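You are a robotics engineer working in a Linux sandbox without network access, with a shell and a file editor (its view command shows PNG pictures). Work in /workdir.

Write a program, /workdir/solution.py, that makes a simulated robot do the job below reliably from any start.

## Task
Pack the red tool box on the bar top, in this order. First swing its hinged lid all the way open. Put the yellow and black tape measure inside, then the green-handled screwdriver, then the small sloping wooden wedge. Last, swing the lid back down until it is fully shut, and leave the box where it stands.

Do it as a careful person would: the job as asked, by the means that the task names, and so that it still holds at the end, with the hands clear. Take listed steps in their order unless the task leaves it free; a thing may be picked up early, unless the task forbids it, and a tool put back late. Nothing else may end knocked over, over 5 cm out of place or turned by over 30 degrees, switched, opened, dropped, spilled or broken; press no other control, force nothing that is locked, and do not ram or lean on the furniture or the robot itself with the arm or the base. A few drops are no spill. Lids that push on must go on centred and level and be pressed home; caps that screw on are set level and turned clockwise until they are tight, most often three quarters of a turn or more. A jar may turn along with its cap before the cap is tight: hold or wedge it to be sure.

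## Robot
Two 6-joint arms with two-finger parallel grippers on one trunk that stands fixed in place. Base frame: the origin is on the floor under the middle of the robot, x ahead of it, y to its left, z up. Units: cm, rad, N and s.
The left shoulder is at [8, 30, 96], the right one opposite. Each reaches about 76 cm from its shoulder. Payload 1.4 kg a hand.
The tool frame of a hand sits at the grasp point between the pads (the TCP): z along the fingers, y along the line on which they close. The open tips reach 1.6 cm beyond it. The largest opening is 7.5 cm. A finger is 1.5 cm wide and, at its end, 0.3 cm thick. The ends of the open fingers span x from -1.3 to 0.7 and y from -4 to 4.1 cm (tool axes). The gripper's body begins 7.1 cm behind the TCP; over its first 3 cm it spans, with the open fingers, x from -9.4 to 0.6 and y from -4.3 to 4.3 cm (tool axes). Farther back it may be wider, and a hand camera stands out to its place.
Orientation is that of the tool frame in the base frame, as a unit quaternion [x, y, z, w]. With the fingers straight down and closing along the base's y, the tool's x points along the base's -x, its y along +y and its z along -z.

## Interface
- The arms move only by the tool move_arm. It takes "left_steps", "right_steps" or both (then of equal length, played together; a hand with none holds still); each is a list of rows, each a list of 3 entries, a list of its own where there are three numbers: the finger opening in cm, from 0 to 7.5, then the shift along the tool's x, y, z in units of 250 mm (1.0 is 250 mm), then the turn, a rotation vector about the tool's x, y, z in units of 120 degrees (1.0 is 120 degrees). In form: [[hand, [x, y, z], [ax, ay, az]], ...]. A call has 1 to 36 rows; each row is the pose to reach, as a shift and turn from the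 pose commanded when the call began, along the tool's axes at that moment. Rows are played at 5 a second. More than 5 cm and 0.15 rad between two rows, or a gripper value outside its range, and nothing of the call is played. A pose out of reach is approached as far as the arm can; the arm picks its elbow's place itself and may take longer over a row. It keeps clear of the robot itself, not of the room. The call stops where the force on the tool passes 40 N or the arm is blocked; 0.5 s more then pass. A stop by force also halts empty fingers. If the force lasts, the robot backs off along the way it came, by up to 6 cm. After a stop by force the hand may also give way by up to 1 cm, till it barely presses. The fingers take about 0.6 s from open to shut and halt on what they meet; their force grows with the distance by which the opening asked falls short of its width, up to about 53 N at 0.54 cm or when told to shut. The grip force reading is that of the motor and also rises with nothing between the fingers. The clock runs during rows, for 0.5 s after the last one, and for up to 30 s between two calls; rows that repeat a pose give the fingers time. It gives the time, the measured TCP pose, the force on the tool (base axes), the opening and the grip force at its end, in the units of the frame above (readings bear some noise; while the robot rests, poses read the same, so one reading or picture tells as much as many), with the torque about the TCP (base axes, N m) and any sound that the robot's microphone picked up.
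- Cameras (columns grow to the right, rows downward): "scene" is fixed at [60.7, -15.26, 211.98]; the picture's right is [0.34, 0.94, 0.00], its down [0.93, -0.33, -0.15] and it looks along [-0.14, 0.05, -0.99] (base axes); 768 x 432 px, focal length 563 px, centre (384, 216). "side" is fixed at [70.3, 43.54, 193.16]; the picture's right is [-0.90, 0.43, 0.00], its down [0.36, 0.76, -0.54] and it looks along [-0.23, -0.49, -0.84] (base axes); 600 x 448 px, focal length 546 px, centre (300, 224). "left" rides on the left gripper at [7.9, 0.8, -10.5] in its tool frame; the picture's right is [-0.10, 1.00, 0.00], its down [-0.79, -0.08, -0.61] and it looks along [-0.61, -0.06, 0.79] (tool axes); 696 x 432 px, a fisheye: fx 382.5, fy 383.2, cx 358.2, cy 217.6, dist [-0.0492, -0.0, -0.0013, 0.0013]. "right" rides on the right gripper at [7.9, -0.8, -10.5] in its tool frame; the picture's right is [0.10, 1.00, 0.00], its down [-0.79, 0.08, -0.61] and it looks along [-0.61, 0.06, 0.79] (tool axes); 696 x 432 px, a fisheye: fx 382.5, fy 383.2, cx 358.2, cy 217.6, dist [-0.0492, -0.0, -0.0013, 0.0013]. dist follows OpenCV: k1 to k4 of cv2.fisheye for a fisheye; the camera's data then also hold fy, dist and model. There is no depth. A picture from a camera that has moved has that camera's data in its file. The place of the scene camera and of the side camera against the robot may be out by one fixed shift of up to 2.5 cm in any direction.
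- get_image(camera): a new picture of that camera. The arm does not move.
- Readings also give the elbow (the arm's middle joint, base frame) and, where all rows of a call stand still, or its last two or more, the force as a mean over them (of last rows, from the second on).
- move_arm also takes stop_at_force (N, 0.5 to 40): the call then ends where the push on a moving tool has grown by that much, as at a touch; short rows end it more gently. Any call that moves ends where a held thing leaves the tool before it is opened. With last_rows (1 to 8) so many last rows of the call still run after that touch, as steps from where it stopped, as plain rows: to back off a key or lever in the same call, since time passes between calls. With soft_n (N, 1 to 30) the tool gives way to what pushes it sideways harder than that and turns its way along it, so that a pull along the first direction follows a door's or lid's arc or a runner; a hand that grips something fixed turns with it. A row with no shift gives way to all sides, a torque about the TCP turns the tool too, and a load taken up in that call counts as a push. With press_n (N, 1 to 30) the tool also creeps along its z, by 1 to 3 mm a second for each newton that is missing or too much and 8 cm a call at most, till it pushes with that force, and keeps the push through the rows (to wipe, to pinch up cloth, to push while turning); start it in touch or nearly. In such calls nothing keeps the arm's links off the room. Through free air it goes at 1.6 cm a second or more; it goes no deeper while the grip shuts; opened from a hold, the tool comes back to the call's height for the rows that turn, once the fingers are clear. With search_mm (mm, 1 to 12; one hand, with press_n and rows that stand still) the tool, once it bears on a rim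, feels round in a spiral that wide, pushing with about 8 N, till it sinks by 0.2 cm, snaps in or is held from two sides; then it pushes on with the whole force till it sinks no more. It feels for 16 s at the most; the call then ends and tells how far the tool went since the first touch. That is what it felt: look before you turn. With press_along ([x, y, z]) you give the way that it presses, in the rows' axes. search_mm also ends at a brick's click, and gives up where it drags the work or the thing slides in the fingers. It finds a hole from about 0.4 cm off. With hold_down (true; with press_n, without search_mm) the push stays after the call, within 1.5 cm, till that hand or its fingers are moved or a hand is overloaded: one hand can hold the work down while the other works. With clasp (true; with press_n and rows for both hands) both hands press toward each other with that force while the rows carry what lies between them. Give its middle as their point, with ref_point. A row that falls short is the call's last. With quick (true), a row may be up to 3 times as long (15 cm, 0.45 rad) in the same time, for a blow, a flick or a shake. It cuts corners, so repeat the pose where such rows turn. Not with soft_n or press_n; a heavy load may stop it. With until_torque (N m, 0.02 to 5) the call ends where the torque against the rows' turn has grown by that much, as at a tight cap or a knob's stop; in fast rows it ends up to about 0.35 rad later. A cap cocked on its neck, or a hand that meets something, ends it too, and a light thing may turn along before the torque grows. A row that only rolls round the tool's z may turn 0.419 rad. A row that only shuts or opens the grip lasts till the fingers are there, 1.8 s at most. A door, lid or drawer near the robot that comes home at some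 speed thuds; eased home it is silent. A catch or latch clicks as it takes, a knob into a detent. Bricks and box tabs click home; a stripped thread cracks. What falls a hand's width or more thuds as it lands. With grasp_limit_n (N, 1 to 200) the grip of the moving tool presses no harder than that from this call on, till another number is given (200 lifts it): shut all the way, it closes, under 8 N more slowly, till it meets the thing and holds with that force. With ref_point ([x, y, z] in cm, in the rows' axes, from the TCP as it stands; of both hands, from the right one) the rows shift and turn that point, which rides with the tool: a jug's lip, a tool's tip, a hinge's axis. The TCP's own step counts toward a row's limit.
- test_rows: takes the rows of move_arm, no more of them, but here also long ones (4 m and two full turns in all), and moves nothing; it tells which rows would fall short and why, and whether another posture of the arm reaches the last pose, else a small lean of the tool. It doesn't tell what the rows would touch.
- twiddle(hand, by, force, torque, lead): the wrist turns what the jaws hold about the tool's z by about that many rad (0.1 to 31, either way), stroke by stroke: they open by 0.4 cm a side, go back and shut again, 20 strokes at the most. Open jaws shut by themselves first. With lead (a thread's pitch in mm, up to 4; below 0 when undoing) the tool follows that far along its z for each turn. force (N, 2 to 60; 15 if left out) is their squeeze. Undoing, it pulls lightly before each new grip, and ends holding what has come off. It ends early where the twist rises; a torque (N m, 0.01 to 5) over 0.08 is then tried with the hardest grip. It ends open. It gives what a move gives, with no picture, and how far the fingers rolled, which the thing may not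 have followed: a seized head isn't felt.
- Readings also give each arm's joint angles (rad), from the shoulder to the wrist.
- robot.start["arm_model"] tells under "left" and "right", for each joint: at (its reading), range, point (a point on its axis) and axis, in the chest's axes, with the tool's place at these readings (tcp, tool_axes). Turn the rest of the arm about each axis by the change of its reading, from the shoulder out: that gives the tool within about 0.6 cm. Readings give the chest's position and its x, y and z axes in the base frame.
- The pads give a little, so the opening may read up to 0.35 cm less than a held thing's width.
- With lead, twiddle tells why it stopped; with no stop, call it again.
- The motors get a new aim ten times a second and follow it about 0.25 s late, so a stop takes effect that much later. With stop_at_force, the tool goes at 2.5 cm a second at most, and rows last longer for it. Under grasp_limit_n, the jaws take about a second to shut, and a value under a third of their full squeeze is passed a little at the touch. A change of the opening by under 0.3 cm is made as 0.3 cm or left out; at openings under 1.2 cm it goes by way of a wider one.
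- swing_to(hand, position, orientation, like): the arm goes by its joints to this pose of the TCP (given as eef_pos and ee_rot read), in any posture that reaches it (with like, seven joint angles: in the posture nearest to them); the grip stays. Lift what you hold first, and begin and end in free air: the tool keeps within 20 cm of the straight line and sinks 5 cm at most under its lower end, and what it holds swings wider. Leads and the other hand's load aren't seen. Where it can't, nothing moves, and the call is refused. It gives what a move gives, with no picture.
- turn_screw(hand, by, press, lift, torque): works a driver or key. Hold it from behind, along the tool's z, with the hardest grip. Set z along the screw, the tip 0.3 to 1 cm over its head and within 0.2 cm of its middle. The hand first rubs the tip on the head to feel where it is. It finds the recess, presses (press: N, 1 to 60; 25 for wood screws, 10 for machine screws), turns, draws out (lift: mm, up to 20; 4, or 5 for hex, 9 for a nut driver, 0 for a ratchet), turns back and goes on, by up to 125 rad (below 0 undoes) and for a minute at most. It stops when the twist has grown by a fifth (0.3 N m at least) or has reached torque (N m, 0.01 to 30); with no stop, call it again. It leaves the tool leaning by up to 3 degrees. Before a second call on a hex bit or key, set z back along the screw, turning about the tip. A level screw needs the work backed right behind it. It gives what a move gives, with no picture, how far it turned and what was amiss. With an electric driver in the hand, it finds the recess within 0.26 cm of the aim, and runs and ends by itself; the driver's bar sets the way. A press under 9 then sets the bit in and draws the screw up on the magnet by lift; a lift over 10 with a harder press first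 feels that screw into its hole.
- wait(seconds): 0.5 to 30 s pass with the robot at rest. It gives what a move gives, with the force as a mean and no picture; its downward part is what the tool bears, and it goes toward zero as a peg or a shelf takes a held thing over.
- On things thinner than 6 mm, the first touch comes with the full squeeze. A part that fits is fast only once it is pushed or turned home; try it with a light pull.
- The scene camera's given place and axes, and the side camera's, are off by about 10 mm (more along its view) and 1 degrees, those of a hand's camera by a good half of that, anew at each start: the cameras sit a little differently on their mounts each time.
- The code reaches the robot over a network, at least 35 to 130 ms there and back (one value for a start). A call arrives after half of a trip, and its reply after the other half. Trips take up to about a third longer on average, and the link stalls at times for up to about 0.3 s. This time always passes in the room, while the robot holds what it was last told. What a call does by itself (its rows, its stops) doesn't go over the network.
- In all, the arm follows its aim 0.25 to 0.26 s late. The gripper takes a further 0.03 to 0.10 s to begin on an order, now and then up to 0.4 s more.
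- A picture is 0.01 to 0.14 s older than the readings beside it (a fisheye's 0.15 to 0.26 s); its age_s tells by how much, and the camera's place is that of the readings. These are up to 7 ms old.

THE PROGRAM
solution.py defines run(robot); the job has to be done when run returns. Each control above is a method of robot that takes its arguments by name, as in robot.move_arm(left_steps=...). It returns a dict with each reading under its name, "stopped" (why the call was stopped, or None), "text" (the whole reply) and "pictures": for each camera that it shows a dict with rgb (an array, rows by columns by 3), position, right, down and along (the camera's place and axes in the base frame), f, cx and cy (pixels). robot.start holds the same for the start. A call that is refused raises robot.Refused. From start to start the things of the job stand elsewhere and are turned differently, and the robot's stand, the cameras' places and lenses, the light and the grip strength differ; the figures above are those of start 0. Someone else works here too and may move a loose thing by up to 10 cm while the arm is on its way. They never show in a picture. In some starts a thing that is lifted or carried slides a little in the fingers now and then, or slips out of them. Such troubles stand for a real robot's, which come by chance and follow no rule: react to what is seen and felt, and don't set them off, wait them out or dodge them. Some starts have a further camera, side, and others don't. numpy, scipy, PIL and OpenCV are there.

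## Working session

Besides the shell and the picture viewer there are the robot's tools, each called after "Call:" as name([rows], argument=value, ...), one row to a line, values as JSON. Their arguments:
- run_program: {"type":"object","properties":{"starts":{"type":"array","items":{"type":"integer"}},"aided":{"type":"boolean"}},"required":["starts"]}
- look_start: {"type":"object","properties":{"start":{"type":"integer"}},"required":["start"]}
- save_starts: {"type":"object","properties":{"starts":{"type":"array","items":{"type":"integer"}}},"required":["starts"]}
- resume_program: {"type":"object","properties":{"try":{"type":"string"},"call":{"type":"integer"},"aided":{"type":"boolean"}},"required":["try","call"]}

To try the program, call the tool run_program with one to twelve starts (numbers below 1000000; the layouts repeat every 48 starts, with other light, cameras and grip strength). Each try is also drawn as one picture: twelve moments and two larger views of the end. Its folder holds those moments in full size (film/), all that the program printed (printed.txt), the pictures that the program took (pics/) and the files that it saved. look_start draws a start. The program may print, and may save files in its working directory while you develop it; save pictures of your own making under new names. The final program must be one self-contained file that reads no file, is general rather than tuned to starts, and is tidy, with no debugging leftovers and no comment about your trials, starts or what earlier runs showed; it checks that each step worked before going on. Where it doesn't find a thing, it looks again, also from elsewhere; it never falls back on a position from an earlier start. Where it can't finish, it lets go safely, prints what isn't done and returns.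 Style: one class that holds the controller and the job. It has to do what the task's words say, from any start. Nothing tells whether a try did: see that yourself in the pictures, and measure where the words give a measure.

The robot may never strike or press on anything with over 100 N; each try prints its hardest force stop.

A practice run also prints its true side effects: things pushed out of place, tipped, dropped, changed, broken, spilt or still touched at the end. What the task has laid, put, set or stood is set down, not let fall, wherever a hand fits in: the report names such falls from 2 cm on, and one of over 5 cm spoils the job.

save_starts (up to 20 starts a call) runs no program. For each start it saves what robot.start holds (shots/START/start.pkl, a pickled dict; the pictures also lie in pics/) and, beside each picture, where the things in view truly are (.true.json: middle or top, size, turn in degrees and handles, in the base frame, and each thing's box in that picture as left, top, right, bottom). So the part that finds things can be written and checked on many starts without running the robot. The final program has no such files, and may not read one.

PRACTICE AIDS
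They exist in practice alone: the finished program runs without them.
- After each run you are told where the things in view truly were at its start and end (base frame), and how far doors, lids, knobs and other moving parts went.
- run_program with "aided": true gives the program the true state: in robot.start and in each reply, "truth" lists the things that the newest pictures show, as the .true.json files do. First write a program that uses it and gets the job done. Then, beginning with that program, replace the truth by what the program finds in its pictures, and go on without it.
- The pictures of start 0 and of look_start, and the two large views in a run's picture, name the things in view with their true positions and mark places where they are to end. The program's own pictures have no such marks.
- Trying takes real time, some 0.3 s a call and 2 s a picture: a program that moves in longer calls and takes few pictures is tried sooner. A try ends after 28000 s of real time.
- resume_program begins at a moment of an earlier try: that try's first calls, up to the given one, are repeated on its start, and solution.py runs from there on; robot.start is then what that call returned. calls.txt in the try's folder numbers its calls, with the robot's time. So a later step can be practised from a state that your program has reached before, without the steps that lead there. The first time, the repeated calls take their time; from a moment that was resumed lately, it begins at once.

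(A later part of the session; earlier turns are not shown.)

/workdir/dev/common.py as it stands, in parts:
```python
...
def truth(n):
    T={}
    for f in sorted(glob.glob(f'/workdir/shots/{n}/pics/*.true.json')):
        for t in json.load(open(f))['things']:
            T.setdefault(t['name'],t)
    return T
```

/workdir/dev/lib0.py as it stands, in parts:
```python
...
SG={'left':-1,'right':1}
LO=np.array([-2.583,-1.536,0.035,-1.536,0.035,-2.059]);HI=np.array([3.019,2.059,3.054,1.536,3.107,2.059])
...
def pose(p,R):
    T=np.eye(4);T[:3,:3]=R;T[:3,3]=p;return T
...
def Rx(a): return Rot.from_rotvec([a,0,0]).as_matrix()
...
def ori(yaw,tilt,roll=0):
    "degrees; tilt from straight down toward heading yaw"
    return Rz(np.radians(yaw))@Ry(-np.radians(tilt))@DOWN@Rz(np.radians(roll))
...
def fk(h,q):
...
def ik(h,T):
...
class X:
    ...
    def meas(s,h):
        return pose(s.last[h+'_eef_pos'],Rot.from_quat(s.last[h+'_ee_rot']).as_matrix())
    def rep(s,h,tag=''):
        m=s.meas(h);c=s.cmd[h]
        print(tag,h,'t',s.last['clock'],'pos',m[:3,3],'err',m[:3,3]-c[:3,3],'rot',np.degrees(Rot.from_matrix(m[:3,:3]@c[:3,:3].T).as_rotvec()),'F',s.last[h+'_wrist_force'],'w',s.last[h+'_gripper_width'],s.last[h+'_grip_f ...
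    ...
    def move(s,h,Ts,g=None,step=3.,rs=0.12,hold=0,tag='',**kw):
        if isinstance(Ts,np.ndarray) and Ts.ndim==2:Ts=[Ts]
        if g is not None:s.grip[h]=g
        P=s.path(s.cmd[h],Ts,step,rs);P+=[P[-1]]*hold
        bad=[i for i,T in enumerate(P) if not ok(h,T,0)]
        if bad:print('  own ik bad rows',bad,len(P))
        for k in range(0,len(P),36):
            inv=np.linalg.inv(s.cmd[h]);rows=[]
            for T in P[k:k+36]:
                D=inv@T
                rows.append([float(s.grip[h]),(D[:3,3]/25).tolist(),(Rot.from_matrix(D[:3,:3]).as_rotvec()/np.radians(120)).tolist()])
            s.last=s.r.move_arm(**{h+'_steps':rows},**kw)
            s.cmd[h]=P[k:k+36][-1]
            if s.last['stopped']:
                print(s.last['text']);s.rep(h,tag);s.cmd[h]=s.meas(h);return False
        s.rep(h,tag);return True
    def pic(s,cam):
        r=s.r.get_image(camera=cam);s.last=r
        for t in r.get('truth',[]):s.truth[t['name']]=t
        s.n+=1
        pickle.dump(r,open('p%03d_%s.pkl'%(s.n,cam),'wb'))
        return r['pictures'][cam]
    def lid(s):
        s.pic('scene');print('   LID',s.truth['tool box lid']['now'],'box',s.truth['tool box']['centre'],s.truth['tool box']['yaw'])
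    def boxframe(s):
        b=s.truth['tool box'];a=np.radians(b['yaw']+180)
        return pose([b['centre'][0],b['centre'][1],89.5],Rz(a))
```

Call:
run_program(starts=[1], aided=true)

```text
start 1: the program ran to its end; ended at 20 s after 23 calls; force stops 0; side effects: none; picture: runs/004_start1/film.png
truly, at the start (base frame, cm): tool box lid middle [62.9, 1.9, 106.2], turned to -0.0 degrees (shut 0.0, open 105.0); tape measure middle [58.8, 28.7, 91.7], turned -101.0 degrees; tool box middle [63.0, 1.8, 95.6], turned -150.0 degrees; cross head screwdriver middle [55.5, -27.8, 90.8], turned -24.0 degrees; pine wedge middle [48.4, 18.0, 92.0], turned 30.0 degrees; cooler door lock middle [40.1, -22.0, 85.1], turned to 0.0 degrees (shut 90.0, open 0.0); tape hook middle [54.5, 25.1, 91.7], slid to -0.0 (shut 0.0, open 60.0); tape measure lock middle [59.1, 23.9, 91.7], slid to 0.0 (shut 0.0, open 1.3); mixer bottle middle [58.0, -17.0, 70.4], turned -50.0 degrees; dishwasher start button middle [40.0, 68.0, 81.9], slid to -0.0 (shut 0.0, open 0.2); drink can middle [62.9, -25.3, 65.4], turned -90.0 degrees; cooler can door middle [42.2, -21.4, 49.4], turned to 0.0 degrees (shut 0.0, open 100.0)
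truly, at the end (base frame, cm): tool box lid middle [62.9, 1.9, 106.2], turned to -0.0 degrees (shut 0.0, open 105.0); tape measure middle [58.8, 28.7, 91.7], turned -101.0 degrees; tool box middle [63.0, 1.8, 95.6], turned -150.0 degrees; cross head screwdriver middle [55.5, -27.8, 90.8], turned -24.0 degrees; pine wedge middle [48.4, 18.0, 92.0], turned 30.0 degrees; tape measure lock middle [59.1, 23.9, 91.7], slid to 0.0 (shut 0.0, open 1.3); tape hook middle [54.5, 25.1, 91.7], slid to -0.0 (shut 0.0, open 60.0); cooler door lock middle [40.1, -22.0, 85.1], turned to 0.0 degrees (shut 90.0, open 0.0); cooler top wine rack middle [69.4, 7.8, 71.0], slid to 0.0 (shut 0.0, open 30.0); cooler fourth wine rack middle [69.4, 7.8, 61.7], slid to 0.0 (shut 0.0, open 30.0)
truly, parts that move: tool box lid turns from 0 (shut) to 105 (open) degrees: -0 at the start, -0 to -0 on the way, -0 at the end; cooler door lock turns from 90 (shut) to 0 (open) degrees: 0 at the start, 0 to 0 on the way, 0 at the end; tape hook slides from 0 (shut) to 600 (open) mm: -0 at the start, -0 to -0 on the way, -0 at the end; tape measure lock slides from 0 (shut) to 13 (open) mm: 0 at the start, 0 to 0 on the way, 0 at the end; dishwasher start button slides from 0 (shut) to 2 (open) mm: -0 at the start, -0 to -0 on the way, -0 at the end; cooler can door turns from 0 (shut) to 100 (open) degrees: 0 at the start, 0 to 0 on the way, 0 at the end; cooler top wine rack slides from 0 (shut) to 300 (open) mm: 0 at the start, 0 to 0 on the way, 0 at the end; cooler fourth wine rack slides from 0 (shut) to 300 (open) mm: 0 at the start, 0 to 0 on the way, 0 at the end
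ow: [4.71, -30.01, 122.2]
right hand out of reach, approached as far as the arm can: row 10 (row 10: joint 4 at its end (1 is at the shoulder); short by 2.5 cm and 0.07 rad)
right joints allow a turn about the tool's z of: [2.269, -2.094]
chest position: [-0.0, -0.0, 96.0]
chest axes: [[1.0, 0.0, 0.0], [0.0, 1.0, 0.0], [0.0, 0.0, 1.0]] dict_keys(['stopped', 'text', 'clock', 'left_eef_pos', 'left_ee_rot', 'left_wrist_force', 'left_ft_torque', 'left_gripper_width', 'left_grip_force', 'left_joint angles', 'left_elbow', 'right_eef_pos', 'right_ee_rot', 'right_wrist_force', 'right_ft_torque', 'right_gripper_width', 'right_grip_force', 'right_joint angles', 'right_elbow', 'right hand out of reach, approached as far as the arm can', "right joints allow a turn about the tool's z of", 'chest position', 'chest axes', 'truth', 'pictures']) dict_keys([])
 left t 6.7 pos [ 29.59  29.9  110.23] err [-0.41 -0.1  -4.77] rot [-0.09  7.17 -0.14] F [0.6, -0.5, -1.2] w 7.5 0.0 stop None q [ 0.   -0.14  1.44  1.53  1.57  0.  ]
 right t 6.7 pos [ 29.58 -30.13 109.58] err [-0.42 -0.13 -5.42] rot [-0.21  8.56  0.42] F [0.1, -0.2, -1.9] w 7.5 0.0 stop None q [-0.   -0.13  1.46  1.53  1.57 -0.01]
taken
  own ik bad rows [0] 10
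l left t 9.4 pos [ 36.82   8.09 120.14] err [ 0.82  0.09 -4.86] rot [-0.57  6.63  0.62] F [1.5, -1.6, 4.7] w 7.5 0.0 stop None q [ 0.55 -0.36  1.77  0.42  1.42  0.04]
  own ik bad rows [0, 1, 2, 3, 4, 5, 6, 7, 8, 9, 10] 11
r right t 10.6 pos [ 29.96 -26.21 112.3 ] err [ -0.04 -14.21 -15.7 ] rot [-18.35  27.81 -52.42] F [-1.1, -1.3, -4.4] w 7.5 0.1 stop None q [ 0.07 -0.14  1.37  1.53  1.42 -0.13]
l left t 14.3 pos [ 36.72   7.78 119.68] err [ 0.72 -0.22 -5.32] rot [ 0.1   6.98 -0.25] F [0.3, 2.1, -2.1] w 7.5 0.0 stop None q [ 0.76 -0.46  2.    0.3   1.61 -1.48]
  own ik bad rows [0, 1, 2, 3, 4, 5, 6, 7, 8, 9, 10] 11
r right t 15.3 pos [ 29.74 -26.23 112.52] err [-0.26  3.77 -2.48] rot [ 4.69  1.96 13.87] F [3.1, -0.8, 3.5] w 7.5 0.0 stop None q [ 0.08 -0.16  1.37  1.53  1.43 -0.12]
lip12 left t 18.6 pos [ 50.27  18.46 104.83] err [-1.04 -0.18 -6.55] rot [ 0.25  6.05 -0.31] F [-8.5, -0.2, -4.3] w 7.5 0.0 stop None q [ 0.08  0.27  1.42  0.77  0.94 -0.53]
lip4 left t 20.1 pos [53.81 13.58 98.49] err [-1.71 -0.04 -6.3 ] rot [-0.28  6.01 -0.41] F [-3.3, 1.0, 0.1] w 7.5 0.1 stop None q [ 0.18  0.42  1.49  0.5   1.   -0.43]
left hand would fall short: row 1 (row 1: the arm is stretched; short by 11.9 cm and 0.0 rad; no clear posture reaches the last pose from here)
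```

```bash
cd /workdir/runs/004_start1; ls . pics film; cat calls.txt | head -30; head -40 printed.txt; cat > /workdir/dev/mos.py <<'E'
import sys,glob
from PIL import Image, ImageDraw
def mos(files,out,cols=3,w=640):
    ims=[Image.open(f).convert('RGB') for f in files]
    ims=[im.resize((w,int(im.height*w/im.width)),Image.BICUBIC) for im in ims]
    h=max(i.height for i in ims);rows=(len(ims)+cols-1)//cols
    M=Image.new('RGB',(w*cols,h*rows))
    for i,(im,f) in enumerate(zip(ims,files)):
        ImageDraw.Draw(im).text((5,5),f.split('/')[-1],fill=(255,0,255));M.paste(im,((i%cols)*w,(i//cols)*h))
    M.save(out,quality=88)
if __name__=='__main__':
    cols=int(sys.argv[1]);w=int(sys.argv[2]);mos(sys.argv[3:],'/workdir/dev/c.jpg',cols,w)
E
python3 /workdir/dev/mos.py 3 640 $(ls pics/*.png | tail -11)
```

```text
.:
calls.txt
film
film.png
p001_left.pkl
p002_right.pkl
p003_right.pkl
p004_left.pkl
p005_scene.pkl
p006_side.pkl
p007_right.pkl
p008_scene.pkl
p009_side.pkl
p010_left.pkl
p011_side.pkl
p012_left.pkl
p013_side.pkl
pics
printed.txt
solution.py

film:
00_0s.png
01_5s.png
02_5s.png
03_11s.png
04_11s.png
05_11s.png
06_11s.png
07_14s.png
08_14s.png
09_20s.png
10_20s.png
11_20s.png

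pics:
000_left.json
000_left.png
000_right.json
000_right.png
000_scene.json
000_scene.png
000_side.json
000_side.png
005_left.json
005_left.png
006_right.json
006_right.png
010_right.json
010_right.png
011_left.json
011_left.png
012_scene.json
012_scene.png
013_side.json
013_side.png
015_right.json
015_right.png
016_scene.json
016_scene.png
017_side.json
017_side.png
020_left.json
020_left.png
021_side.json
021_side.png
024_left.json
024_left.png
025_side.json
025_side.png
1 2.6 s move_arm
2 5.2 s move_arm
3 6.7 s wait
4 6.8 s get_image
5 6.8 s get_image
6 9.4 s move_arm
7 10.6 s move_arm
8 10.6 s get_image
9 10.7 s get_image
10 10.8 s get_image
11 10.9 s get_image
12 14.3 s move_arm
13 14.4 s get_image
14 14.5 s get_image
15 14.6 s get_image
16 15.3 s move_arm
17 18.6 s move_arm
18 18.6 s get_image
19 18.7 s get_image
20 20.1 s move_arm
21 20.1 s get_image
22 20.2 s get_image
23 20.3 s test_rows
dict_keys(['stopped', 'text', 'clock', 'left_eef_pos', 'left_ee_rot', 'left_wrist_force', 'left_ft_torque', 'left_gripper_width', 'left_grip_force', 'left_joint angles', 'left_elbow', 'right_eef_pos', 'right_ee_rot', 'right_wrist_force', 'right_ft_torque', 'right_gripper_width', 'right_grip_force', 'right_joint angles', 'right_elbow', 'chest position', 'chest axes', 'truth', 'pictures', 'arm_model'])
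['Refused', 'start']
  own ik bad rows [8, 9, 10] 11
up left t 2.6 pos [ 29.58  29.9  110.21] err [-0.42 -0.1  -4.79] rot [-0.11  7.17 -0.02] F [0.6, -1.7, -2.2] w 7.5 0.0 stop None q [ 0.   -0.14  1.44  1.53  1.57  0.  ]
  own ik bad rows [8, 9, 10] 11
up right t 5.2 pos [ 29.58 -30.13 109.57] err [-0.42 -0.13 -5.43] rot [-0.21  8.67  0.42] F [-1.5, -0.1, -2.8] w 7.5 0.2 stop None q [-0.   -0.13  1.46  1.53  1.57 -0.01]
clock: 5.2
left_eef_pos: [29.59, 29.9, 110.22]
left_ee_rot: [0.001, 0.988, -0.001, 0.155]
left_wrist_force: [0.2, -0.7, -2.7]
left_ft_torque: [-0.02, -0.05, -0.01]
left_gripper_width: 7.5
left_grip_force: 0.1
left_joint angles: [0.003, -0.136, 0.0, 1.44, 1.529, 1.569, 0.002]
left_elbow: [4.39, 29.99, 122.2]
right_eef_pos: [29.58, -30.13, 109.57]
right_ee_rot: [-0.004, 0.99, -0.001, 0.142]
right_wrist_force: [-1.5, -0.1, -2.8]
right_ft_torque: [0.0, -0.05, -0.03]
right_gripper_width: 7.5
right_grip_force: 0.2
right_joint angles: [-0.002, -0.126, 0.0, 1.456, 1.527, 1.571, -0.01]
right_elbow: [4.71, -30.01, 122.2]
right hand out of reach, approached as far as the arm can: row 10 (row 10: joint 4 at its end (1 is at the shoulder); short by 2.5 cm and 0.07 rad)
right joints allow a turn about the tool's z of: [2.269, -2.094]
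chest position: [-0.0, -0.0, 96.0]
chest axes: [[1.0, 0.0, 0.0], [0.0, 1.0, 0.0], [0.0, 0.0, 1.0]] dict_keys(['stopped', 'text', 'clock', 'left_eef_pos', 'left_ee_rot', 'left_wrist_force', 'left_ft_torque', 'left_gripper_width', 'left_grip_force', 'left_joint angles', 'left_elbow', 'right_eef_pos', 'right_ee_rot', 'right_wrist_force', 'right_ft_torque', 'right_gripper_width', 'right_grip_force', 'right_joint angles', 'right_elbow', 'right hand out of reach, approached as far as the arm can', "right joints allow a turn about the tool's z of", 'chest position', 'chest axes', 'truth', 'pictures']) dict_keys([])
 left t 6.7 pos [ 29.59  29.9  110.23] err [-0.41 -0.1  -4.77] rot [-0.09  7.17 -0.14] F [0.6, -0.5, -1.2] w 7.5 0.0 stop None q [ 0.   -0.14  1.44  1.53  1.57  0.  ]
 right t 6.7 pos [ 29.58 -30.13 109.58] err [-0.42 -0.13 -5.42] rot [-0.21  8.56  0.42] F [0.1, -0.2, -1.9] w 7.5 0.0 stop None q [-0.   -0.13  1.46  1.53  1.57 -0.01]
taken
  own ik bad rows [0] 10
l left t 9.4 pos [ 36.82   8.09 120.14] err [ 0.82  0.09 -4.86] rot [-0.57  6.63  0.62] F [1.5, -1.6, 4.7] w 7.5 0.0 stop None q [ 0.55 -0.36  1.77  0.42  1.42  0.04]
  own ik bad rows [0, 1, 2, 3, 4, 5, 6, 7, 8, 9, 10] 11
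r right t 10.6 pos [ 29.96 -26.21 112.3 ] err [ -0.04 -14.21 -15.7 ] rot [-18.35  27.81 -52.42] F [-1.1, -1.3, -4.4] w 7.5 0.1 stop None q [ 0.07 -0.14  1.37  1.53  1.42 -0.13]
l left t 14.3 pos [ 36.72   7.78 119.68] err [ 0.72 -0.22 -5.32] rot [ 0.1   6.98 -0.25] F [0.3, 2.1, -2.1] w 7.5 0.0 stop None q [ 0.76 -0.46  2.    0.3   1.61 -1.48]
  own ik bad rows [0, 1, 2, 3, 4, 5, 6, 7, 8, 9, 10] 11
r right t 15.3 pos [ 29.74 -26.23 112.52] err [-0.26  3.77 -2.48] rot [ 4.69  1.96 13.87] F [3.1, -0.8, 3.5] w 7.5 0.0 stop None q [ 0.08 -0.16  1.37  1.53  1.43 -0.12]
lip12 left t 18.6 pos [ 50.27  18.46 104.83] err [-1.04 -0.18 -6.55] rot [ 0.25  6.05 -0.31] F [-8.5, -0.2, -4.3] w 7.5 0.0 stop None q [ 0.08  0.27  1.42  0.77  0.94 -0.53]
lip4 left t 20.1 pos [53.81 13.58 98.49] err [-1.71 -0.04 -6.3 ] rot [-0.28  6.01 -0.41] F [-3.3, 1.0, 0.1] w 7.5 0.1 stop None q [ 0.18  0.42  1.49  0.5   1.   -0.43]
left hand would fall short: row 1 (row 1: the arm is stretched; short by 11.9 cm and 0.0 rad; no clear posture reaches the last pose from here)
```

View /workdir/dev/c.jpg

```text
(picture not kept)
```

```bash
cd /workdir/dev; cat >> lib0.py <<'E'
    def jmove(s,h,T,g=None,tag='',**kw):
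        q0=ik(h,s.cmd[h]);q1=ik(h,T) if np.ndim(T)==2 else np.array(T)
        assert (q1>LO).all() and (q1<HI).all(),q1
        n=int(max(1,np.abs(q1-q0).max()/0.09,np.linalg.norm(fk(h,q1)[0][:3,3]-s.cmd[h][:3,3])/3))+1
        return s.move(h,[fk(h,q0+(q1-q0)*i/n)[0] for i in range(1,n+1)],g=g,step=4.9,rs=.145,tag=tag,**kw)
    def up(s):
        for h in SG:
            T=s.cmd[h].copy()
            if T[2,3]<100:
                T[2,3]=98;s.move(h,T,tag='up')
            s.jmove(h,pose([36,-32*SG[h],118],ori(0,45)),tag='home')
    def lidT(s,ang):
        B=s.boxframe()
        return B@pose([0,-10.6,12.4],Rx(np.radians(ang)))@pose([0,10.6,-12.4],np.eye(3))@np.linalg.inv(B)
E
cat > e2.py <<'E'
def run(robot):
    x=X(robot);B=x.boxframe();x.up()
    x.pic('left');x.pic('right')
    R=ori(-55,85,90)
    # lower finger's inner face tip just under the lip
    low=np.sign(-R[2,1])
    def at(p,R): return pose((B@[*p,1])[:3]-R@[0,low*3.75,1.6],R)
    x.jmove('left',at([0,16,11.3],R),tag='pre')
    x.pic('left');x.pic('side')
    e=x.meas('left')[:3,3]-x.cmd['left'][:3,3]
    def c(T): T=T.copy();T[:3,3]-=e;return T
    x.move('left',c(at([0,12,11.3],R)),tag='near');x.pic('left')
    x.move('left',c(at([0,9.6,11.3],R)),step=.4,stop_at_force=4,tag='touch');x.pic('left');x.lid()
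    p=np.linalg.inv(B)@x.meas('left')@[0,low*3.75,1.6,1];print('tip in box',p)
    x.cmd['left']=x.cmd['left']
    def arc(a,r=21.0): return [0,-10.6+r*np.cos(np.radians(a)),12.4+r*np.sin(np.radians(a))]
    for a in (5,12,20):
        x.move('left',c(at(arc(a,20.8),R)),step=1,tag='lift%d'%a);x.lid();x.pic('left')
    x.pic('side')
    x.move('left',c(at(arc(10,20.8),R)),step=1,tag='down');x.lid();x.pic('left')
    x.last=robot.wait(seconds=2);x.lid()
E
cat lib0.py e2.py > ../solution.py; python3 - <<'E'
from lib0 import *
for h in SG: print(ik(h,pose([36,-32*SG[h],118],ori(0,45))))
for r in (90,-90):
  for p in ([57.6,11.1,106],[52,20,106],[59,9,115]):
    print(r,ik('left',pose(p,ori(-55,85,r))))
E
```

```text
[-0.09 -0.19  1.31  1.25  1.5  -0.07]
[-0.09 -0.19  1.31  1.25  1.5  -0.07]
90 [ 0.2   0.32  2.03 -0.65  0.82 -1.65]
90 [-0.03  0.09  2.29 -0.65  0.58 -1.7 ]
90 [ 0.24  0.26  1.71 -0.29  0.86 -1.65]
-90 [ 0.06  0.53  1.7  -0.52  0.68  1.46]
-90 [-0.15  0.35  1.95 -0.54  0.47  1.4 ]
-90 [ 0.1   0.51  1.37 -0.17  0.72  1.47]
```

Call:
run_program(starts=[1], aided=true)

```text
start 1: the program crashed; ended at 12 s after 9 calls; force stops 0; side effects: none; picture: runs/005_start1/film.png
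truly, at the start (base frame, cm): tool box lid middle [62.9, 1.9, 106.2], turned to -0.0 degrees (shut 0.0, open 105.0); tape measure middle [58.8, 28.7, 91.7], turned -101.0 degrees; tool box middle [63.0, 1.8, 95.6], turned -150.0 degrees; cross head screwdriver middle [55.5, -27.8, 90.8], turned -24.0 degrees; pine wedge middle [48.4, 18.0, 92.0], turned 30.0 degrees; cooler door lock middle [40.1, -22.0, 85.1], turned to 0.0 degrees (shut 90.0, open 0.0); tape hook middle [54.5, 25.1, 91.7], slid to -0.0 (shut 0.0, open 60.0); tape measure lock middle [59.1, 23.9, 91.7], slid to 0.0 (shut 0.0, open 1.3); mixer bottle middle [58.0, -17.0, 70.4], turned -50.0 degrees; dishwasher start button middle [40.0, 68.0, 81.9], slid to -0.0 (shut 0.0, open 0.2); drink can middle [62.9, -25.3, 65.4], turned -90.0 degrees; cooler can door middle [42.2, -21.4, 49.4], turned to 0.0 degrees (shut 0.0, open 100.0)
truly, at the end (base frame, cm): tool box lid middle [62.9, 1.9, 106.2], turned to -0.0 degrees (shut 0.0, open 105.0); tape measure middle [58.8, 28.7, 91.7], turned -101.0 degrees; tool box middle [63.0, 1.8, 95.6], turned -150.0 degrees; cross head screwdriver middle [55.5, -27.8, 90.8], turned -24.0 degrees; pine wedge middle [48.4, 18.0, 92.0], turned 30.0 degrees; tape measure lock middle [59.1, 23.9, 91.7], slid to 0.0 (shut 0.0, open 1.3); tape hook middle [54.5, 25.1, 91.7], slid to -0.0 (shut 0.0, open 60.0); cooler door lock middle [40.1, -22.0, 85.1], turned to 0.0 degrees (shut 90.0, open 0.0); cooler top wine rack middle [69.4, 7.8, 71.0], slid to 0.0 (shut 0.0, open 30.0)
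truly, parts that move: tool box lid turns from 0 (shut) to 105 (open) degrees: -0 at the start, -0 to -0 on the way, -0 at the end; cooler door lock turns from 90 (shut) to 0 (open) degrees: 0 at the start, 0 to 0 on the way, 0 at the end; tape hook slides from 0 (shut) to 600 (open) mm: -0 at the start, -0 to -0 on the way, -0 at the end; tape measure lock slides from 0 (shut) to 13 (open) mm: 0 at the start, 0 to 0 on the way, 0 at the end; dishwasher start button slides from 0 (shut) to 2 (open) mm: -0 at the start, -0 to -0 on the way, -0 at the end; cooler can door turns from 0 (shut) to 100 (open) degrees: 0 at the start, 0 to 0 on the way, 0 at the end; cooler top wine rack slides from 0 (shut) to 300 (open) mm: 0 at the start, 0 to 0 on the way, 0 at the end
up left t 1.4 pos [30.44 29.78 97.42] err [-0.2  -0.05 -0.58] rot [ 0.   0.8 -0. ] F [-1.5, -1.0, -2.9] w 7.5 0.0 stop None q [ 0.01  0.07  1.78  1.3   1.56 -0.  ]
home left t 3.4 pos [ 36.06  31.65 117.47] err [ 0.06 -0.35 -0.53] rot [0.11 1.06 0.04] F [-0.6, -0.3, -2.7] w 7.5 0.1 stop None q [-0.07 -0.19  1.31  1.25  1.52 -0.05]
up right t 4.7 pos [ 30.54 -29.92  97.48] err [-0.1  -0.01 -0.52] rot [-0.    0.92  0.11] F [-1.2, 1.0, -3.3] w 7.5 0.0 stop None q [ 0.01  0.08  1.77  1.31  1.57 -0.01]
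home right t 6.7 pos [ 35.94 -32.04 117.73] err [-0.06 -0.04 -0.27] rot [0.11 0.59 0.04] F [2.4, 0.8, 5.4] w 7.5 0.2 stop None q [-0.1  -0.19  1.31  1.25  1.5  -0.07]
pre left t 11.8 pos [ 54.37  16.93 105.24] err [0.1  0.24 0.56] rot [-0.34 -0.19  0.79] F [-0.6, 0.2, 4.2] w 7.5 0.1 stop None q [ 0.06  0.2   2.22 -0.72  0.69 -1.67]
Traceback (most recent call last):
  File "solution.py", line 113, in run
    e=x.meas('left')[:3,3]-x.cmd['left'][:3,3]
      ~~~~~~^^^^^^^^
  File "solution.py", line 50, in meas
    return pose(s.last[h+'_eef_pos'],Rot.from_quat(s.last[h+'_ee_rot']).as_matrix())
                ~~~~~~^^^^^^^^^^^^^^
KeyError: 'left_eef_pos'
```

```bash
cd /workdir/dev; sed -i 's/r=s.r.get_image(camera=cam);s.last=r/r=s.r.get_image(camera=cam)/; s/pickle.dump(r,open/pickle.dump({**s.last,**r},open/' lib0.py; cat lib0.py e2.py > ../solution.py
```

```text
(no output)
```

Call:
run_program(starts=[1], aided=true)

```text
start 1: the program ran to its end; ended at 23 s after 29 calls; force stops 0; side effects: tool box lid is still touched; picture: runs/006_start1/film.png
truly, at the start (base frame, cm): tool box lid middle [62.9, 1.9, 106.2], turned to -0.0 degrees (shut 0.0, open 105.0); tape measure middle [58.8, 28.7, 91.7], turned -101.0 degrees; tool box middle [63.0, 1.8, 95.6], turned -150.0 degrees; cross head screwdriver middle [55.5, -27.8, 90.8], turned -24.0 degrees; pine wedge middle [48.4, 18.0, 92.0], turned 30.0 degrees; cooler door lock middle [40.1, -22.0, 85.1], turned to 0.0 degrees (shut 90.0, open 0.0); tape hook middle [54.5, 25.1, 91.7], slid to -0.0 (shut 0.0, open 60.0); tape measure lock middle [59.1, 23.9, 91.7], slid to 0.0 (shut 0.0, open 1.3); mixer bottle middle [58.0, -17.0, 70.4], turned -50.0 degrees; dishwasher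 start button middle [40.0, 68.0, 81.9], slid to -0.0 (shut 0.0, open 0.2); drink can middle [62.9, -25.3, 65.4], turned -90.0 degrees; cooler can door middle [42.2, -21.4, 49.4], turned to 0.0 degrees (shut 0.0, open 100.0)
truly, at the end (base frame, cm): tool box lid middle [63.6, 1.5, 106.2], turned to -0.0 degrees (shut 0.0, open 105.0); tape measure middle [58.8, 28.7, 91.7], turned -101.0 degrees; tool box middle [63.6, 1.4, 95.6], turned -151.0 degrees; cross head screwdriver middle [55.5, -27.8, 90.8], turned -24.0 degrees; pine wedge middle [48.4, 18.0, 92.0], turned 30.0 degrees; tape measure lock middle [59.1, 23.9, 91.7], slid to 0.0 (shut 0.0, open 1.3); tape hook middle [54.5, 25.1, 91.7], slid to -0.0 (shut 0.0, open 60.0); cooler door lock middle [40.1, -22.0, 85.1], turned to 0.0 degrees (shut 90.0, open 0.0); cooler top wine rack middle [69.4, 7.8, 71.0], slid to 0.0 (shut 0.0, open 30.0)
truly, parts that move: tool box lid turns from 0 (shut) to 105 (open) degrees: -0 at the start, -0 to 0.2 on the way, -0 at the end; cooler door lock turns from 90 (shut) to 0 (open) degrees: 0 at the start, 0 to 0 on the way, 0 at the end; tape hook slides from 0 (shut) to 600 (open) mm: -0 at the start, -0 to -0 on the way, -0 at the end; tape measure lock slides from 0 (shut) to 13 (open) mm: 0 at the start, 0 to 0 on the way, 0 at the end; dishwasher start button slides from 0 (shut) to 2 (open) mm: -0 at the start, -0 to -0 on the way, -0 at the end; cooler can door turns from 0 (shut) to 100 (open) degrees: 0 at the start, 0 to 0 on the way, 0 at the end; cooler top wine rack slides from 0 (shut) to 300 (open) mm: 0 at the start, 0 to 0 on the way, 0 at the end; cooler fourth wine rack slides from 0 (shut) to 300 (open) mm: 0 at the start, 0 to 0 on the way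, 0 at the end
49] rot [-0.19 -0.13  0.43] F [0.5, 0.5, 2.3] w 7.5 0.0 stop None q [ 0.06  0.2   2.22 -0.72  0.68 -1.67]
near left t 12.9 pos [ 56.    13.19 104.14] err [-0.21  0.2  -0.04] rot [ 0.05  0.15 -0.23] F [-6.5, 1.3, 1.6] w 7.5 0.1 stop None q [ 0.15  0.29  2.14 -0.73  0.76 -1.66]
clock: 14.5
left_eef_pos: [56.44, 12.4, 104.25]
left_ee_rot: [0.704, 0.219, 0.203, 0.644]
left_wrist_force: [0.0, 0.0, 0.0]
left_ft_torque: [0.06, 0.01, 0.01]
left_gripper_width: 7.5
left_grip_force: 0.1
left_joint angles: [0.173, 0.307, 0.0, 2.119, -0.733, 0.785, -1.662]
left_elbow: [15.8, 28.3, 121.2]
right_eef_pos: [35.88, -32.08, 117.7]
right_ee_rot: [0.001, 0.927, 0.002, 0.376]
right_wrist_force: [-0.2, -0.1, 0.0]
right_ft_torque: [0.0, 0.03, -0.05]
right_gripper_width: 7.5
right_grip_force: 0.0
right_joint angles: [-0.099, -0.192, 0.0, 1.312, 1.253, 1.499, -0.07]
right_elbow: [3.0, -29.71, 121.92]
left joints allow a turn about the tool's z of: [0.349, -3.665]
chest position: [-0.0, -0.0, 96.0]
chest axes: [[1.0, 0.0, 0.0], [0.0, 1.0, 0.0], [0.0, 0.0, 1.0]]
stopped in row 5 (left hand): the force on the tool changed by as much as was asked; the commanded pose now lies on the row's line, as far along as the tool got
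touch left t 14.5 pos [ 56.44  12.4  104.25] err [-0.97  1.48  0.07] rot [ 0.15 -0.16 -0.24] F [0.0, 0.0, 0.0] w 7.5 0.1 stop stopped in row 5 (left hand): the force on the tool changed by as much as was asked; the commanded pose now lies on the row's line, as far along as the tool got q [ 0.17  0.31  2.12 -0.73  0.79 -1.66]
   LID -0.0 box [63.0, 1.8, 95.6] -150.0
tip in box [-0.26 11.2  10.87  1.  ]
lift5 left t 16.0 pos [ 57.29  11.55 105.31] err [ 0.14  0.18 -1.78] rot [0.38 2.36 0.12] F [0.4, -0.6, -3.4] w 7.5 0.1 stop None q [ 0.19  0.3   2.04 -0.6   0.81 -1.65]
   LID -0.0 box [63.6, 1.4, 95.6] -151.0
lift12 left t 17.3 pos [ 57.5   11.5  106.62] err [ 0.17  0.46 -2.98] rot [0.8  4.26 0.61] F [-0.9, 0.8, -5.3] w 7.5 0.2 stop None q [ 0.2   0.27  1.98 -0.49  0.82 -1.65]
   LID -0.0 box [63.6, 1.4, 95.6] -151.0
lift20 left t 18.6 pos [ 57.86  11.37 106.82] err [ 0.13  1.02 -5.57] rot [1.72 9.03 1.7 ] F [-1.7, 2.5, -6.8] w 7.5 0.1 stop None q [ 0.2   0.27  1.9  -0.33  0.85 -1.64]
   LID 0.2 box [63.6, 1.4, 95.6] -151.0
down left t 20.2 pos [ 57.53  11.59 106.6 ] err [ 0.27  0.43 -2.29] rot [0.8  4.9  1.71] F [1.1, -0.2, 0.0] w 7.5 0.1 stop None q [ 0.2   0.27  1.98 -0.48  0.84 -1.64]
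   LID 0.0 box [63.6, 1.4, 95.6] -151.0
   LID -0.0 box [63.6, 1.4, 95.6] -151.0
```

```bash
cd /workdir/runs/006_start1; ls pics/*.png; python3 /workdir/dev/mos.py 2 800 $(ls pics/*left.png | tail -7 | sed -n '1p;3p;4p;6p')
```

```text
pics/000_left.png
pics/000_right.png
pics/000_scene.png
pics/000_side.png
pics/006_left.png
pics/007_right.png
pics/010_left.png
pics/011_side.png
pics/013_left.png
pics/015_left.png
pics/016_scene.png
pics/018_scene.png
pics/019_left.png
pics/021_scene.png
pics/022_left.png
pics/024_scene.png
pics/025_left.png
pics/026_side.png
pics/028_scene.png
pics/029_left.png
pics/031_scene.png
```

View /workdir/dev/c.jpg

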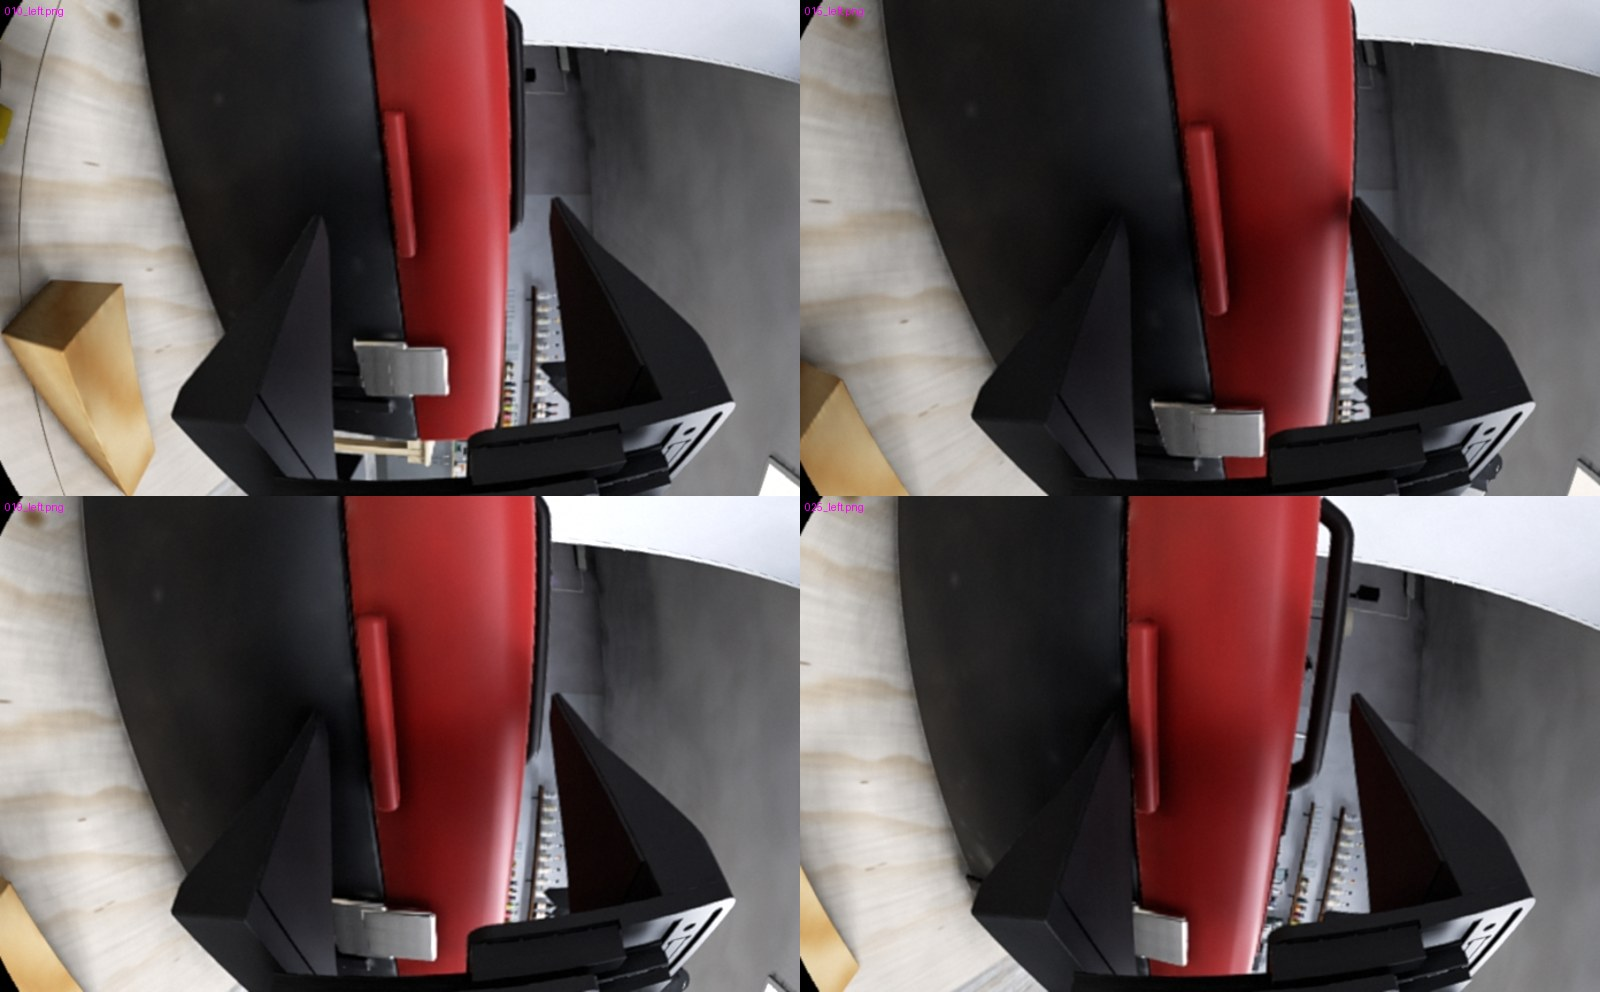

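```bash
cd /workdir/dev; cat > e2.py <<'E'
def run(robot):
    x=X(robot);B=x.boxframe();x.up()
    R=ori(-55,88,90)
    low=np.sign(-R[2,1])
    def at(p,R): return pose((B@[*p,1])[:3]-R@[0,low*3.75,1.6],R)
    def tip(): print('      tip in box',(np.linalg.inv(B)@x.meas('left')@[0,low*3.75,1.6,1])[:3], 'tq',x.last['left_ft_torque'], [k for k in x.last if 'sound' in k], x.last.get('sound'))
    x.jmove('left',at([0,16,12],R),tag='pre')
    x.move('left',at([0,12.5,12],R),tag='near');tip()
    x.move('left',at([0,10.4,12],R),step=.4,tag='touch');tip();x.pic('left');x.lid()
    for z in (14,16,18,20,22,24,26):
        x.move('left',at([0,10.4,z],R),step=1,hold=3,tag='lift%d'%z);tip();x.lid();x.pic('left')
        if x.truth['tool box lid']['now']>8:break
    x.pic('side')
    x.move('left',at([0,10.4,16],R),step=1,tag='down');tip();x.lid();x.pic('left')
    x.move('left',at([0,10.4,14],R),step=1,tag='down');tip();x.lid();x.pic('left')
    x.last=robot.wait(seconds=2);x.lid()
E
sed -i "s/print(s.last\['text'\]);s.rep/s.rep/" lib0.py; cat lib0.py e2.py > ../solution.py
```

```text
(no output)
```

Call:
run_program(starts=[1], aided=true)

```text
start 1: the program ran to its end; ended at 29 s after 33 calls; force stops 0; side effects: tool box lid is still touched; picture: runs/007_start1/film.png
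truly, at the start (base frame, cm): tool box lid middle [62.9, 1.9, 106.2], turned to -0.0 degrees (shut 0.0, open 105.0); tape measure middle [58.8, 28.7, 91.7], turned -101.0 degrees; tool box middle [63.0, 1.8, 95.6], turned -150.0 degrees; cross head screwdriver middle [55.5, -27.8, 90.8], turned -24.0 degrees; pine wedge middle [48.4, 18.0, 92.0], turned 30.0 degrees; cooler door lock middle [40.1, -22.0, 85.1], turned to 0.0 degrees (shut 90.0, open 0.0); tape hook middle [54.5, 25.1, 91.7], slid to -0.0 (shut 0.0, open 60.0); tape measure lock middle [59.1, 23.9, 91.7], slid to 0.0 (shut 0.0, open 1.3); mixer bottle middle [58.0, -17.0, 70.4], turned -50.0 degrees; dishwasher start button middle [40.0, 68.0, 81.9], slid to -0.0 (shut 0.0, open 0.2); drink can middle [62.9, -25.3, 65.4], turned -90.0 degrees; cooler can door middle [42.2, -21.4, 49.4], turned to 0.0 degrees (shut 0.0, open 100.0)
truly, at the end (base frame, cm): tool box lid middle [63.1, 1.8, 106.2], turned to -0.0 degrees (shut 0.0, open 105.0); tape measure middle [58.8, 28.7, 91.7], turned -101.0 degrees; tool box middle [63.1, 1.7, 95.6], turned -150.0 degrees; cross head screwdriver middle [55.5, -27.8, 90.8], turned -24.0 degrees; pine wedge middle [48.4, 18.0, 92.0], turned 30.0 degrees; tape measure lock middle [59.1, 23.9, 91.7], slid to 0.0 (shut 0.0, open 1.3); tape hook middle [54.5, 25.1, 91.7], slid to -0.0 (shut 0.0, open 60.0); cooler door lock middle [40.1, -22.0, 85.1], turned to 0.0 degrees (shut 90.0, open 0.0); cooler top wine rack middle [69.4, 7.8, 71.0], slid to 0.0 (shut 0.0, open 30.0)
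truly, parts that move: tool box lid turns from 0 (shut) to 105 (open) degrees: -0 at the start, -0 to 12 on the way, -0 at the end; cooler door lock turns from 90 (shut) to 0 (open) degrees: 0 at the start, 0 to 0 on the way, 0 at the end; tape hook slides from 0 (shut) to 600 (open) mm: -0 at the start, -0 to -0 on the way, -0 at the end; tape measure lock slides from 0 (shut) to 13 (open) mm: 0 at the start, 0 to 0 on the way, 0 at the end; dishwasher start button slides from 0 (shut) to 2 (open) mm: -0 at the start, -0 to -0 on the way, -0 at the end; cooler can door turns from 0 (shut) to 100 (open) degrees: 0 at the start, 0 to 0 on the way, 0 at the end; cooler top wine rack slides from 0 (shut) to 300 (open) mm: 0 at the start, 0 to 0 on the way, 0 at the end
.1 pos [ 55.76  14.06 105.42] err [-0.15  0.23  0.12] rot [-0.19 -0.09 -0.18] F [-6.0, 1.3, 2.1] w 7.5 0.1 stop None q [ 0.13  0.28  2.17 -0.83  0.74 -1.61]
      tip in box [-0.02 12.76 12.12] tq [-0.01, -0.01, -0.06] [] None
touch left t 14.8 pos [ 56.63  12.31 105.55] err [-0.33  0.3   0.25] rot [-0.11 -0.32 -0.26] F [-7.3, 2.0, 0.3] w 7.5 0.2 stop None q [ 0.17  0.32  2.12 -0.82  0.78 -1.6 ]
      tip in box [-0.13 10.81 12.25] tq [0.07, 0.0, -0.03] [] None
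   LID -0.0 box [63.0, 1.8, 95.6] -150.0
lift14 left t 16.5 pos [ 56.91  12.27 105.7 ] err [-0.05  0.26 -1.6 ] rot [ 0.23  1.82 -0.08] F [-1.1, 3.1, -2.7] w 7.5 0.1 stop None q [ 0.17  0.3   2.09 -0.74  0.78 -1.6 ]
      tip in box [-0.01 10.72 12.37] tq [0.06, -0.09, -0.09] [] None
   LID -0.0 box [63.1, 1.7, 95.6] -150.0
lift16 left t 18.2 pos [ 56.98  12.28 106.63] err [ 0.02  0.27 -2.67] rot [0.54 3.53 0.07] F [0.6, 0.8, -4.1] w 7.5 0.1 stop None q [ 0.17  0.28  2.05 -0.65  0.79 -1.6 ]
      tip in box [-0.03 10.77 13.27] tq [0.03, -0.16, -0.1] [] None
   LID -0.0 box [63.1, 1.7, 95.6] -150.0
lift18 left t 19.9 pos [ 57.16  12.26 106.87] err [ 0.2   0.25 -4.43] rot [1.03 6.57 0.49] F [2.2, -0.2, -6.9] w 7.5 0.0 stop None q [ 0.18  0.26  2.01 -0.54  0.8  -1.6 ]
      tip in box [-0.04 10.8  13.47] tq [0.03, -0.24, -0.06] [] None
   LID 0.3 box [63.1, 1.7, 95.6] -150.0
lift20 left t 21.6 pos [ 57.19  12.12 109.43] err [ 0.23  0.11 -3.87] rot [0.95 6.04 0.3 ] F [-0.4, 0.1, -4.7] w 7.5 0.1 stop None q [ 0.18  0.23  1.95 -0.45  0.8  -1.6 ]
      tip in box [-0.06 10.64 16.04] tq [0.1, -0.11, 0.01] [] None
   LID 7.2 box [63.1, 1.7, 95.6] -150.0
lift22 left t 23.3 pos [ 57.31  12.06 111.27] err [ 0.35  0.05 -4.03] rot [0.92 6.12 0.23] F [0.3, -0.3, -5.5] w 7.5 0.1 stop None q [ 0.18  0.21  1.9  -0.38  0.79 -1.6 ]
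      tip in box [ 0.01 10.53 17.88] tq [0.07, -0.12, 0.01] [] None
   LID 12.0 box [63.1, 1.7, 95.6] -150.0
down left t 25.3 pos [ 56.94  12.31 106.71] err [-0.02  0.3  -2.59] rot [0.78 5.21 0.7 ] F [1.2, -0.4, 0.2] w 7.5 0.0 stop None q [ 0.18  0.26  2.04 -0.59  0.8  -1.6 ]
      tip in box [-0.13 10.89 13.33] tq [0.09, 0.1, -0.02] [] None
   LID 0.2 box [63.1, 1.7, 95.6] -150.0
down left t 26.4 pos [ 56.9   12.26 106.51] err [-0.06  0.25 -0.79] rot [0.27 2.25 0.52] F [-3.8, 1.2, 2.0] w 7.5 0.1 stop None q [ 0.18  0.28  2.07 -0.7   0.8  -1.6 ]
      tip in box [-0.03 10.74 13.17] tq [0.12, 0.2, -0.01] [] None
   LID -0.0 box [63.1, 1.7, 95.6] -150.0
   LID -0.0 box [63.1, 1.7, 95.6] -150.0
```

```bash
cd /workdir/dev; cat >> lib0.py <<'E'
    def q(s,h): return np.array(s.last[h+'_joint angles'])[[0,1,3,4,5,6]]
    def sync(s,h,T=None):
        T=s.meas(h) if T is None else T
        s.last=s.r.swing_to(hand=h,position=T[:3,3].tolist(),orientation=Rot.from_matrix(T[:3,:3]).as_quat().tolist(),like=s.last[h+'_joint angles'])
        s.cmd[h]=T.copy();s.rep(h,'sync')
    def go(s,h,Ts,bias,tag='',**kw):
        "cartesian path with joint bias"
        if isinstance(Ts,np.ndarray) and Ts.ndim==2:Ts=[Ts]
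        r=s.move(h,[fk(h,ik(h,T)+bias)[0] for T in Ts],tag=tag,**kw)
        e=ik(h,Ts[-1])-s.q(h)
        print('     des err',s.meas(h)[:3,3]-Ts[-1][:3,3],'qerr*100',e*100,'cmd-meas',(e+bias)*100, [ (k,v) for k,v in s.last.items() if 'sound' in k or 'hear' in k])
        return e
E
cat > e3.py <<'E'
def run(robot):
    x=X(robot);B=x.boxframe();x.up()
    for h in SG: x.sync(h,pose([36,-32*SG[h],118],ori(0,45)))
    print(x.last['text'])
    R=ori(-55,88,90)
    low=np.sign(-R[2,1])
    def at(p,R): return pose((B@[*p,1])[:3]-R@[0,low*3.75,1.6],R)
    def cage(a,u,gap=0.,r=16.):
        # tool z along u, x toward the hinge, y = -normal or +normal
        L=B@pose([0,-10.6,12.4],Rx(np.radians(a)))
        Rt=np.array([[0,-1,0],[0,0,-1],[1,0,0.]]).T
        return L@pose([u,r,3.75-gap],Rt)
    x.jmove('right',cage(10,-28,.6),tag='rpre');x.pic('right')
    x.jmove('left',at([0,16,12.2],R),tag='pre')
    x.move('left',at([0,12.5,12.2],R),tag='near')
    x.move('left',at([0,10.5,12.2],R),step=.4,tag='touch')
    x.move('left',at([0,10.3,22],R),step=1,hold=2,tag='lift');x.lid();x.pic('right');x.pic('left')
    a=x.truth['tool box lid']['now']
    b=np.zeros(6)
    b+=x.go('right',cage(a,-24,.8),b,tag='r1');x.pic('right')
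    b+=x.go('right',cage(a,-18,.8),b,tag='r2',step=1.5);x.pic('right');x.lid()
    b=np.zeros(6);b[3]=-0.1
    x.go('right',cage(a+3,-18),b,tag='r3',step=1.5);x.lid()
    x.move('left',at([0,10.6,16],R),step=1,tag='ldown');x.lid()
    x.move('left',at([0,17,16],R),tag='lback');x.lid()
    x.jmove('left',pose([36,32,118],ori(0,45)),tag='home')
    a0=a+3
    for a in (20,35,50,65,80,95,105):
        b+=0.7*x.go('right',[cage(t,-18) for t in np.linspace(a0,a,5)[1:]],b,tag='arc%d'%a);a0=a;x.lid()
        if a in (35,65,105):x.pic('right');x.pic('side')
    x.go('right',cage(105,-18,-.5),b*0,tag='free');x.lid()
    x.go('right',cage(105,-27,-.5),b*0,tag='out');x.lid();x.pic('right');x.pic('side')
    x.jmove('left',pose([45,8,120],ori(-30,45)),tag='look');x.pic('left');x.pic('side');x.pic('right')
    x.jmove('left',pose([36,32,118],ori(0,45)),tag='home')
    b*=0
    x.go('right',cage(105,-18,-.5),b,tag='in');x.lid()
    a0=105
    for a in (90,75,60,45,30,15,8,4):
        b+=0.7*x.go('right',[cage(t,-18) for t in np.linspace(a0,a,5)[1:]],b,tag='arc%d'%a);a0=a;x.lid()
    x.pic('right')
    b+=0.7*x.go('right',cage(3,-20),b,tag='w1',step=.7);x.lid()
    x.go('right',cage(2,-23),b,tag='w2',step=.7);x.lid()
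    x.go('right',cage(2,-28),b*0,tag='w3');x.lid();x.pic('right');print(x.last['text'])
E
cat lib0.py e3.py > ../solution.py
```

```text
(no output)
```

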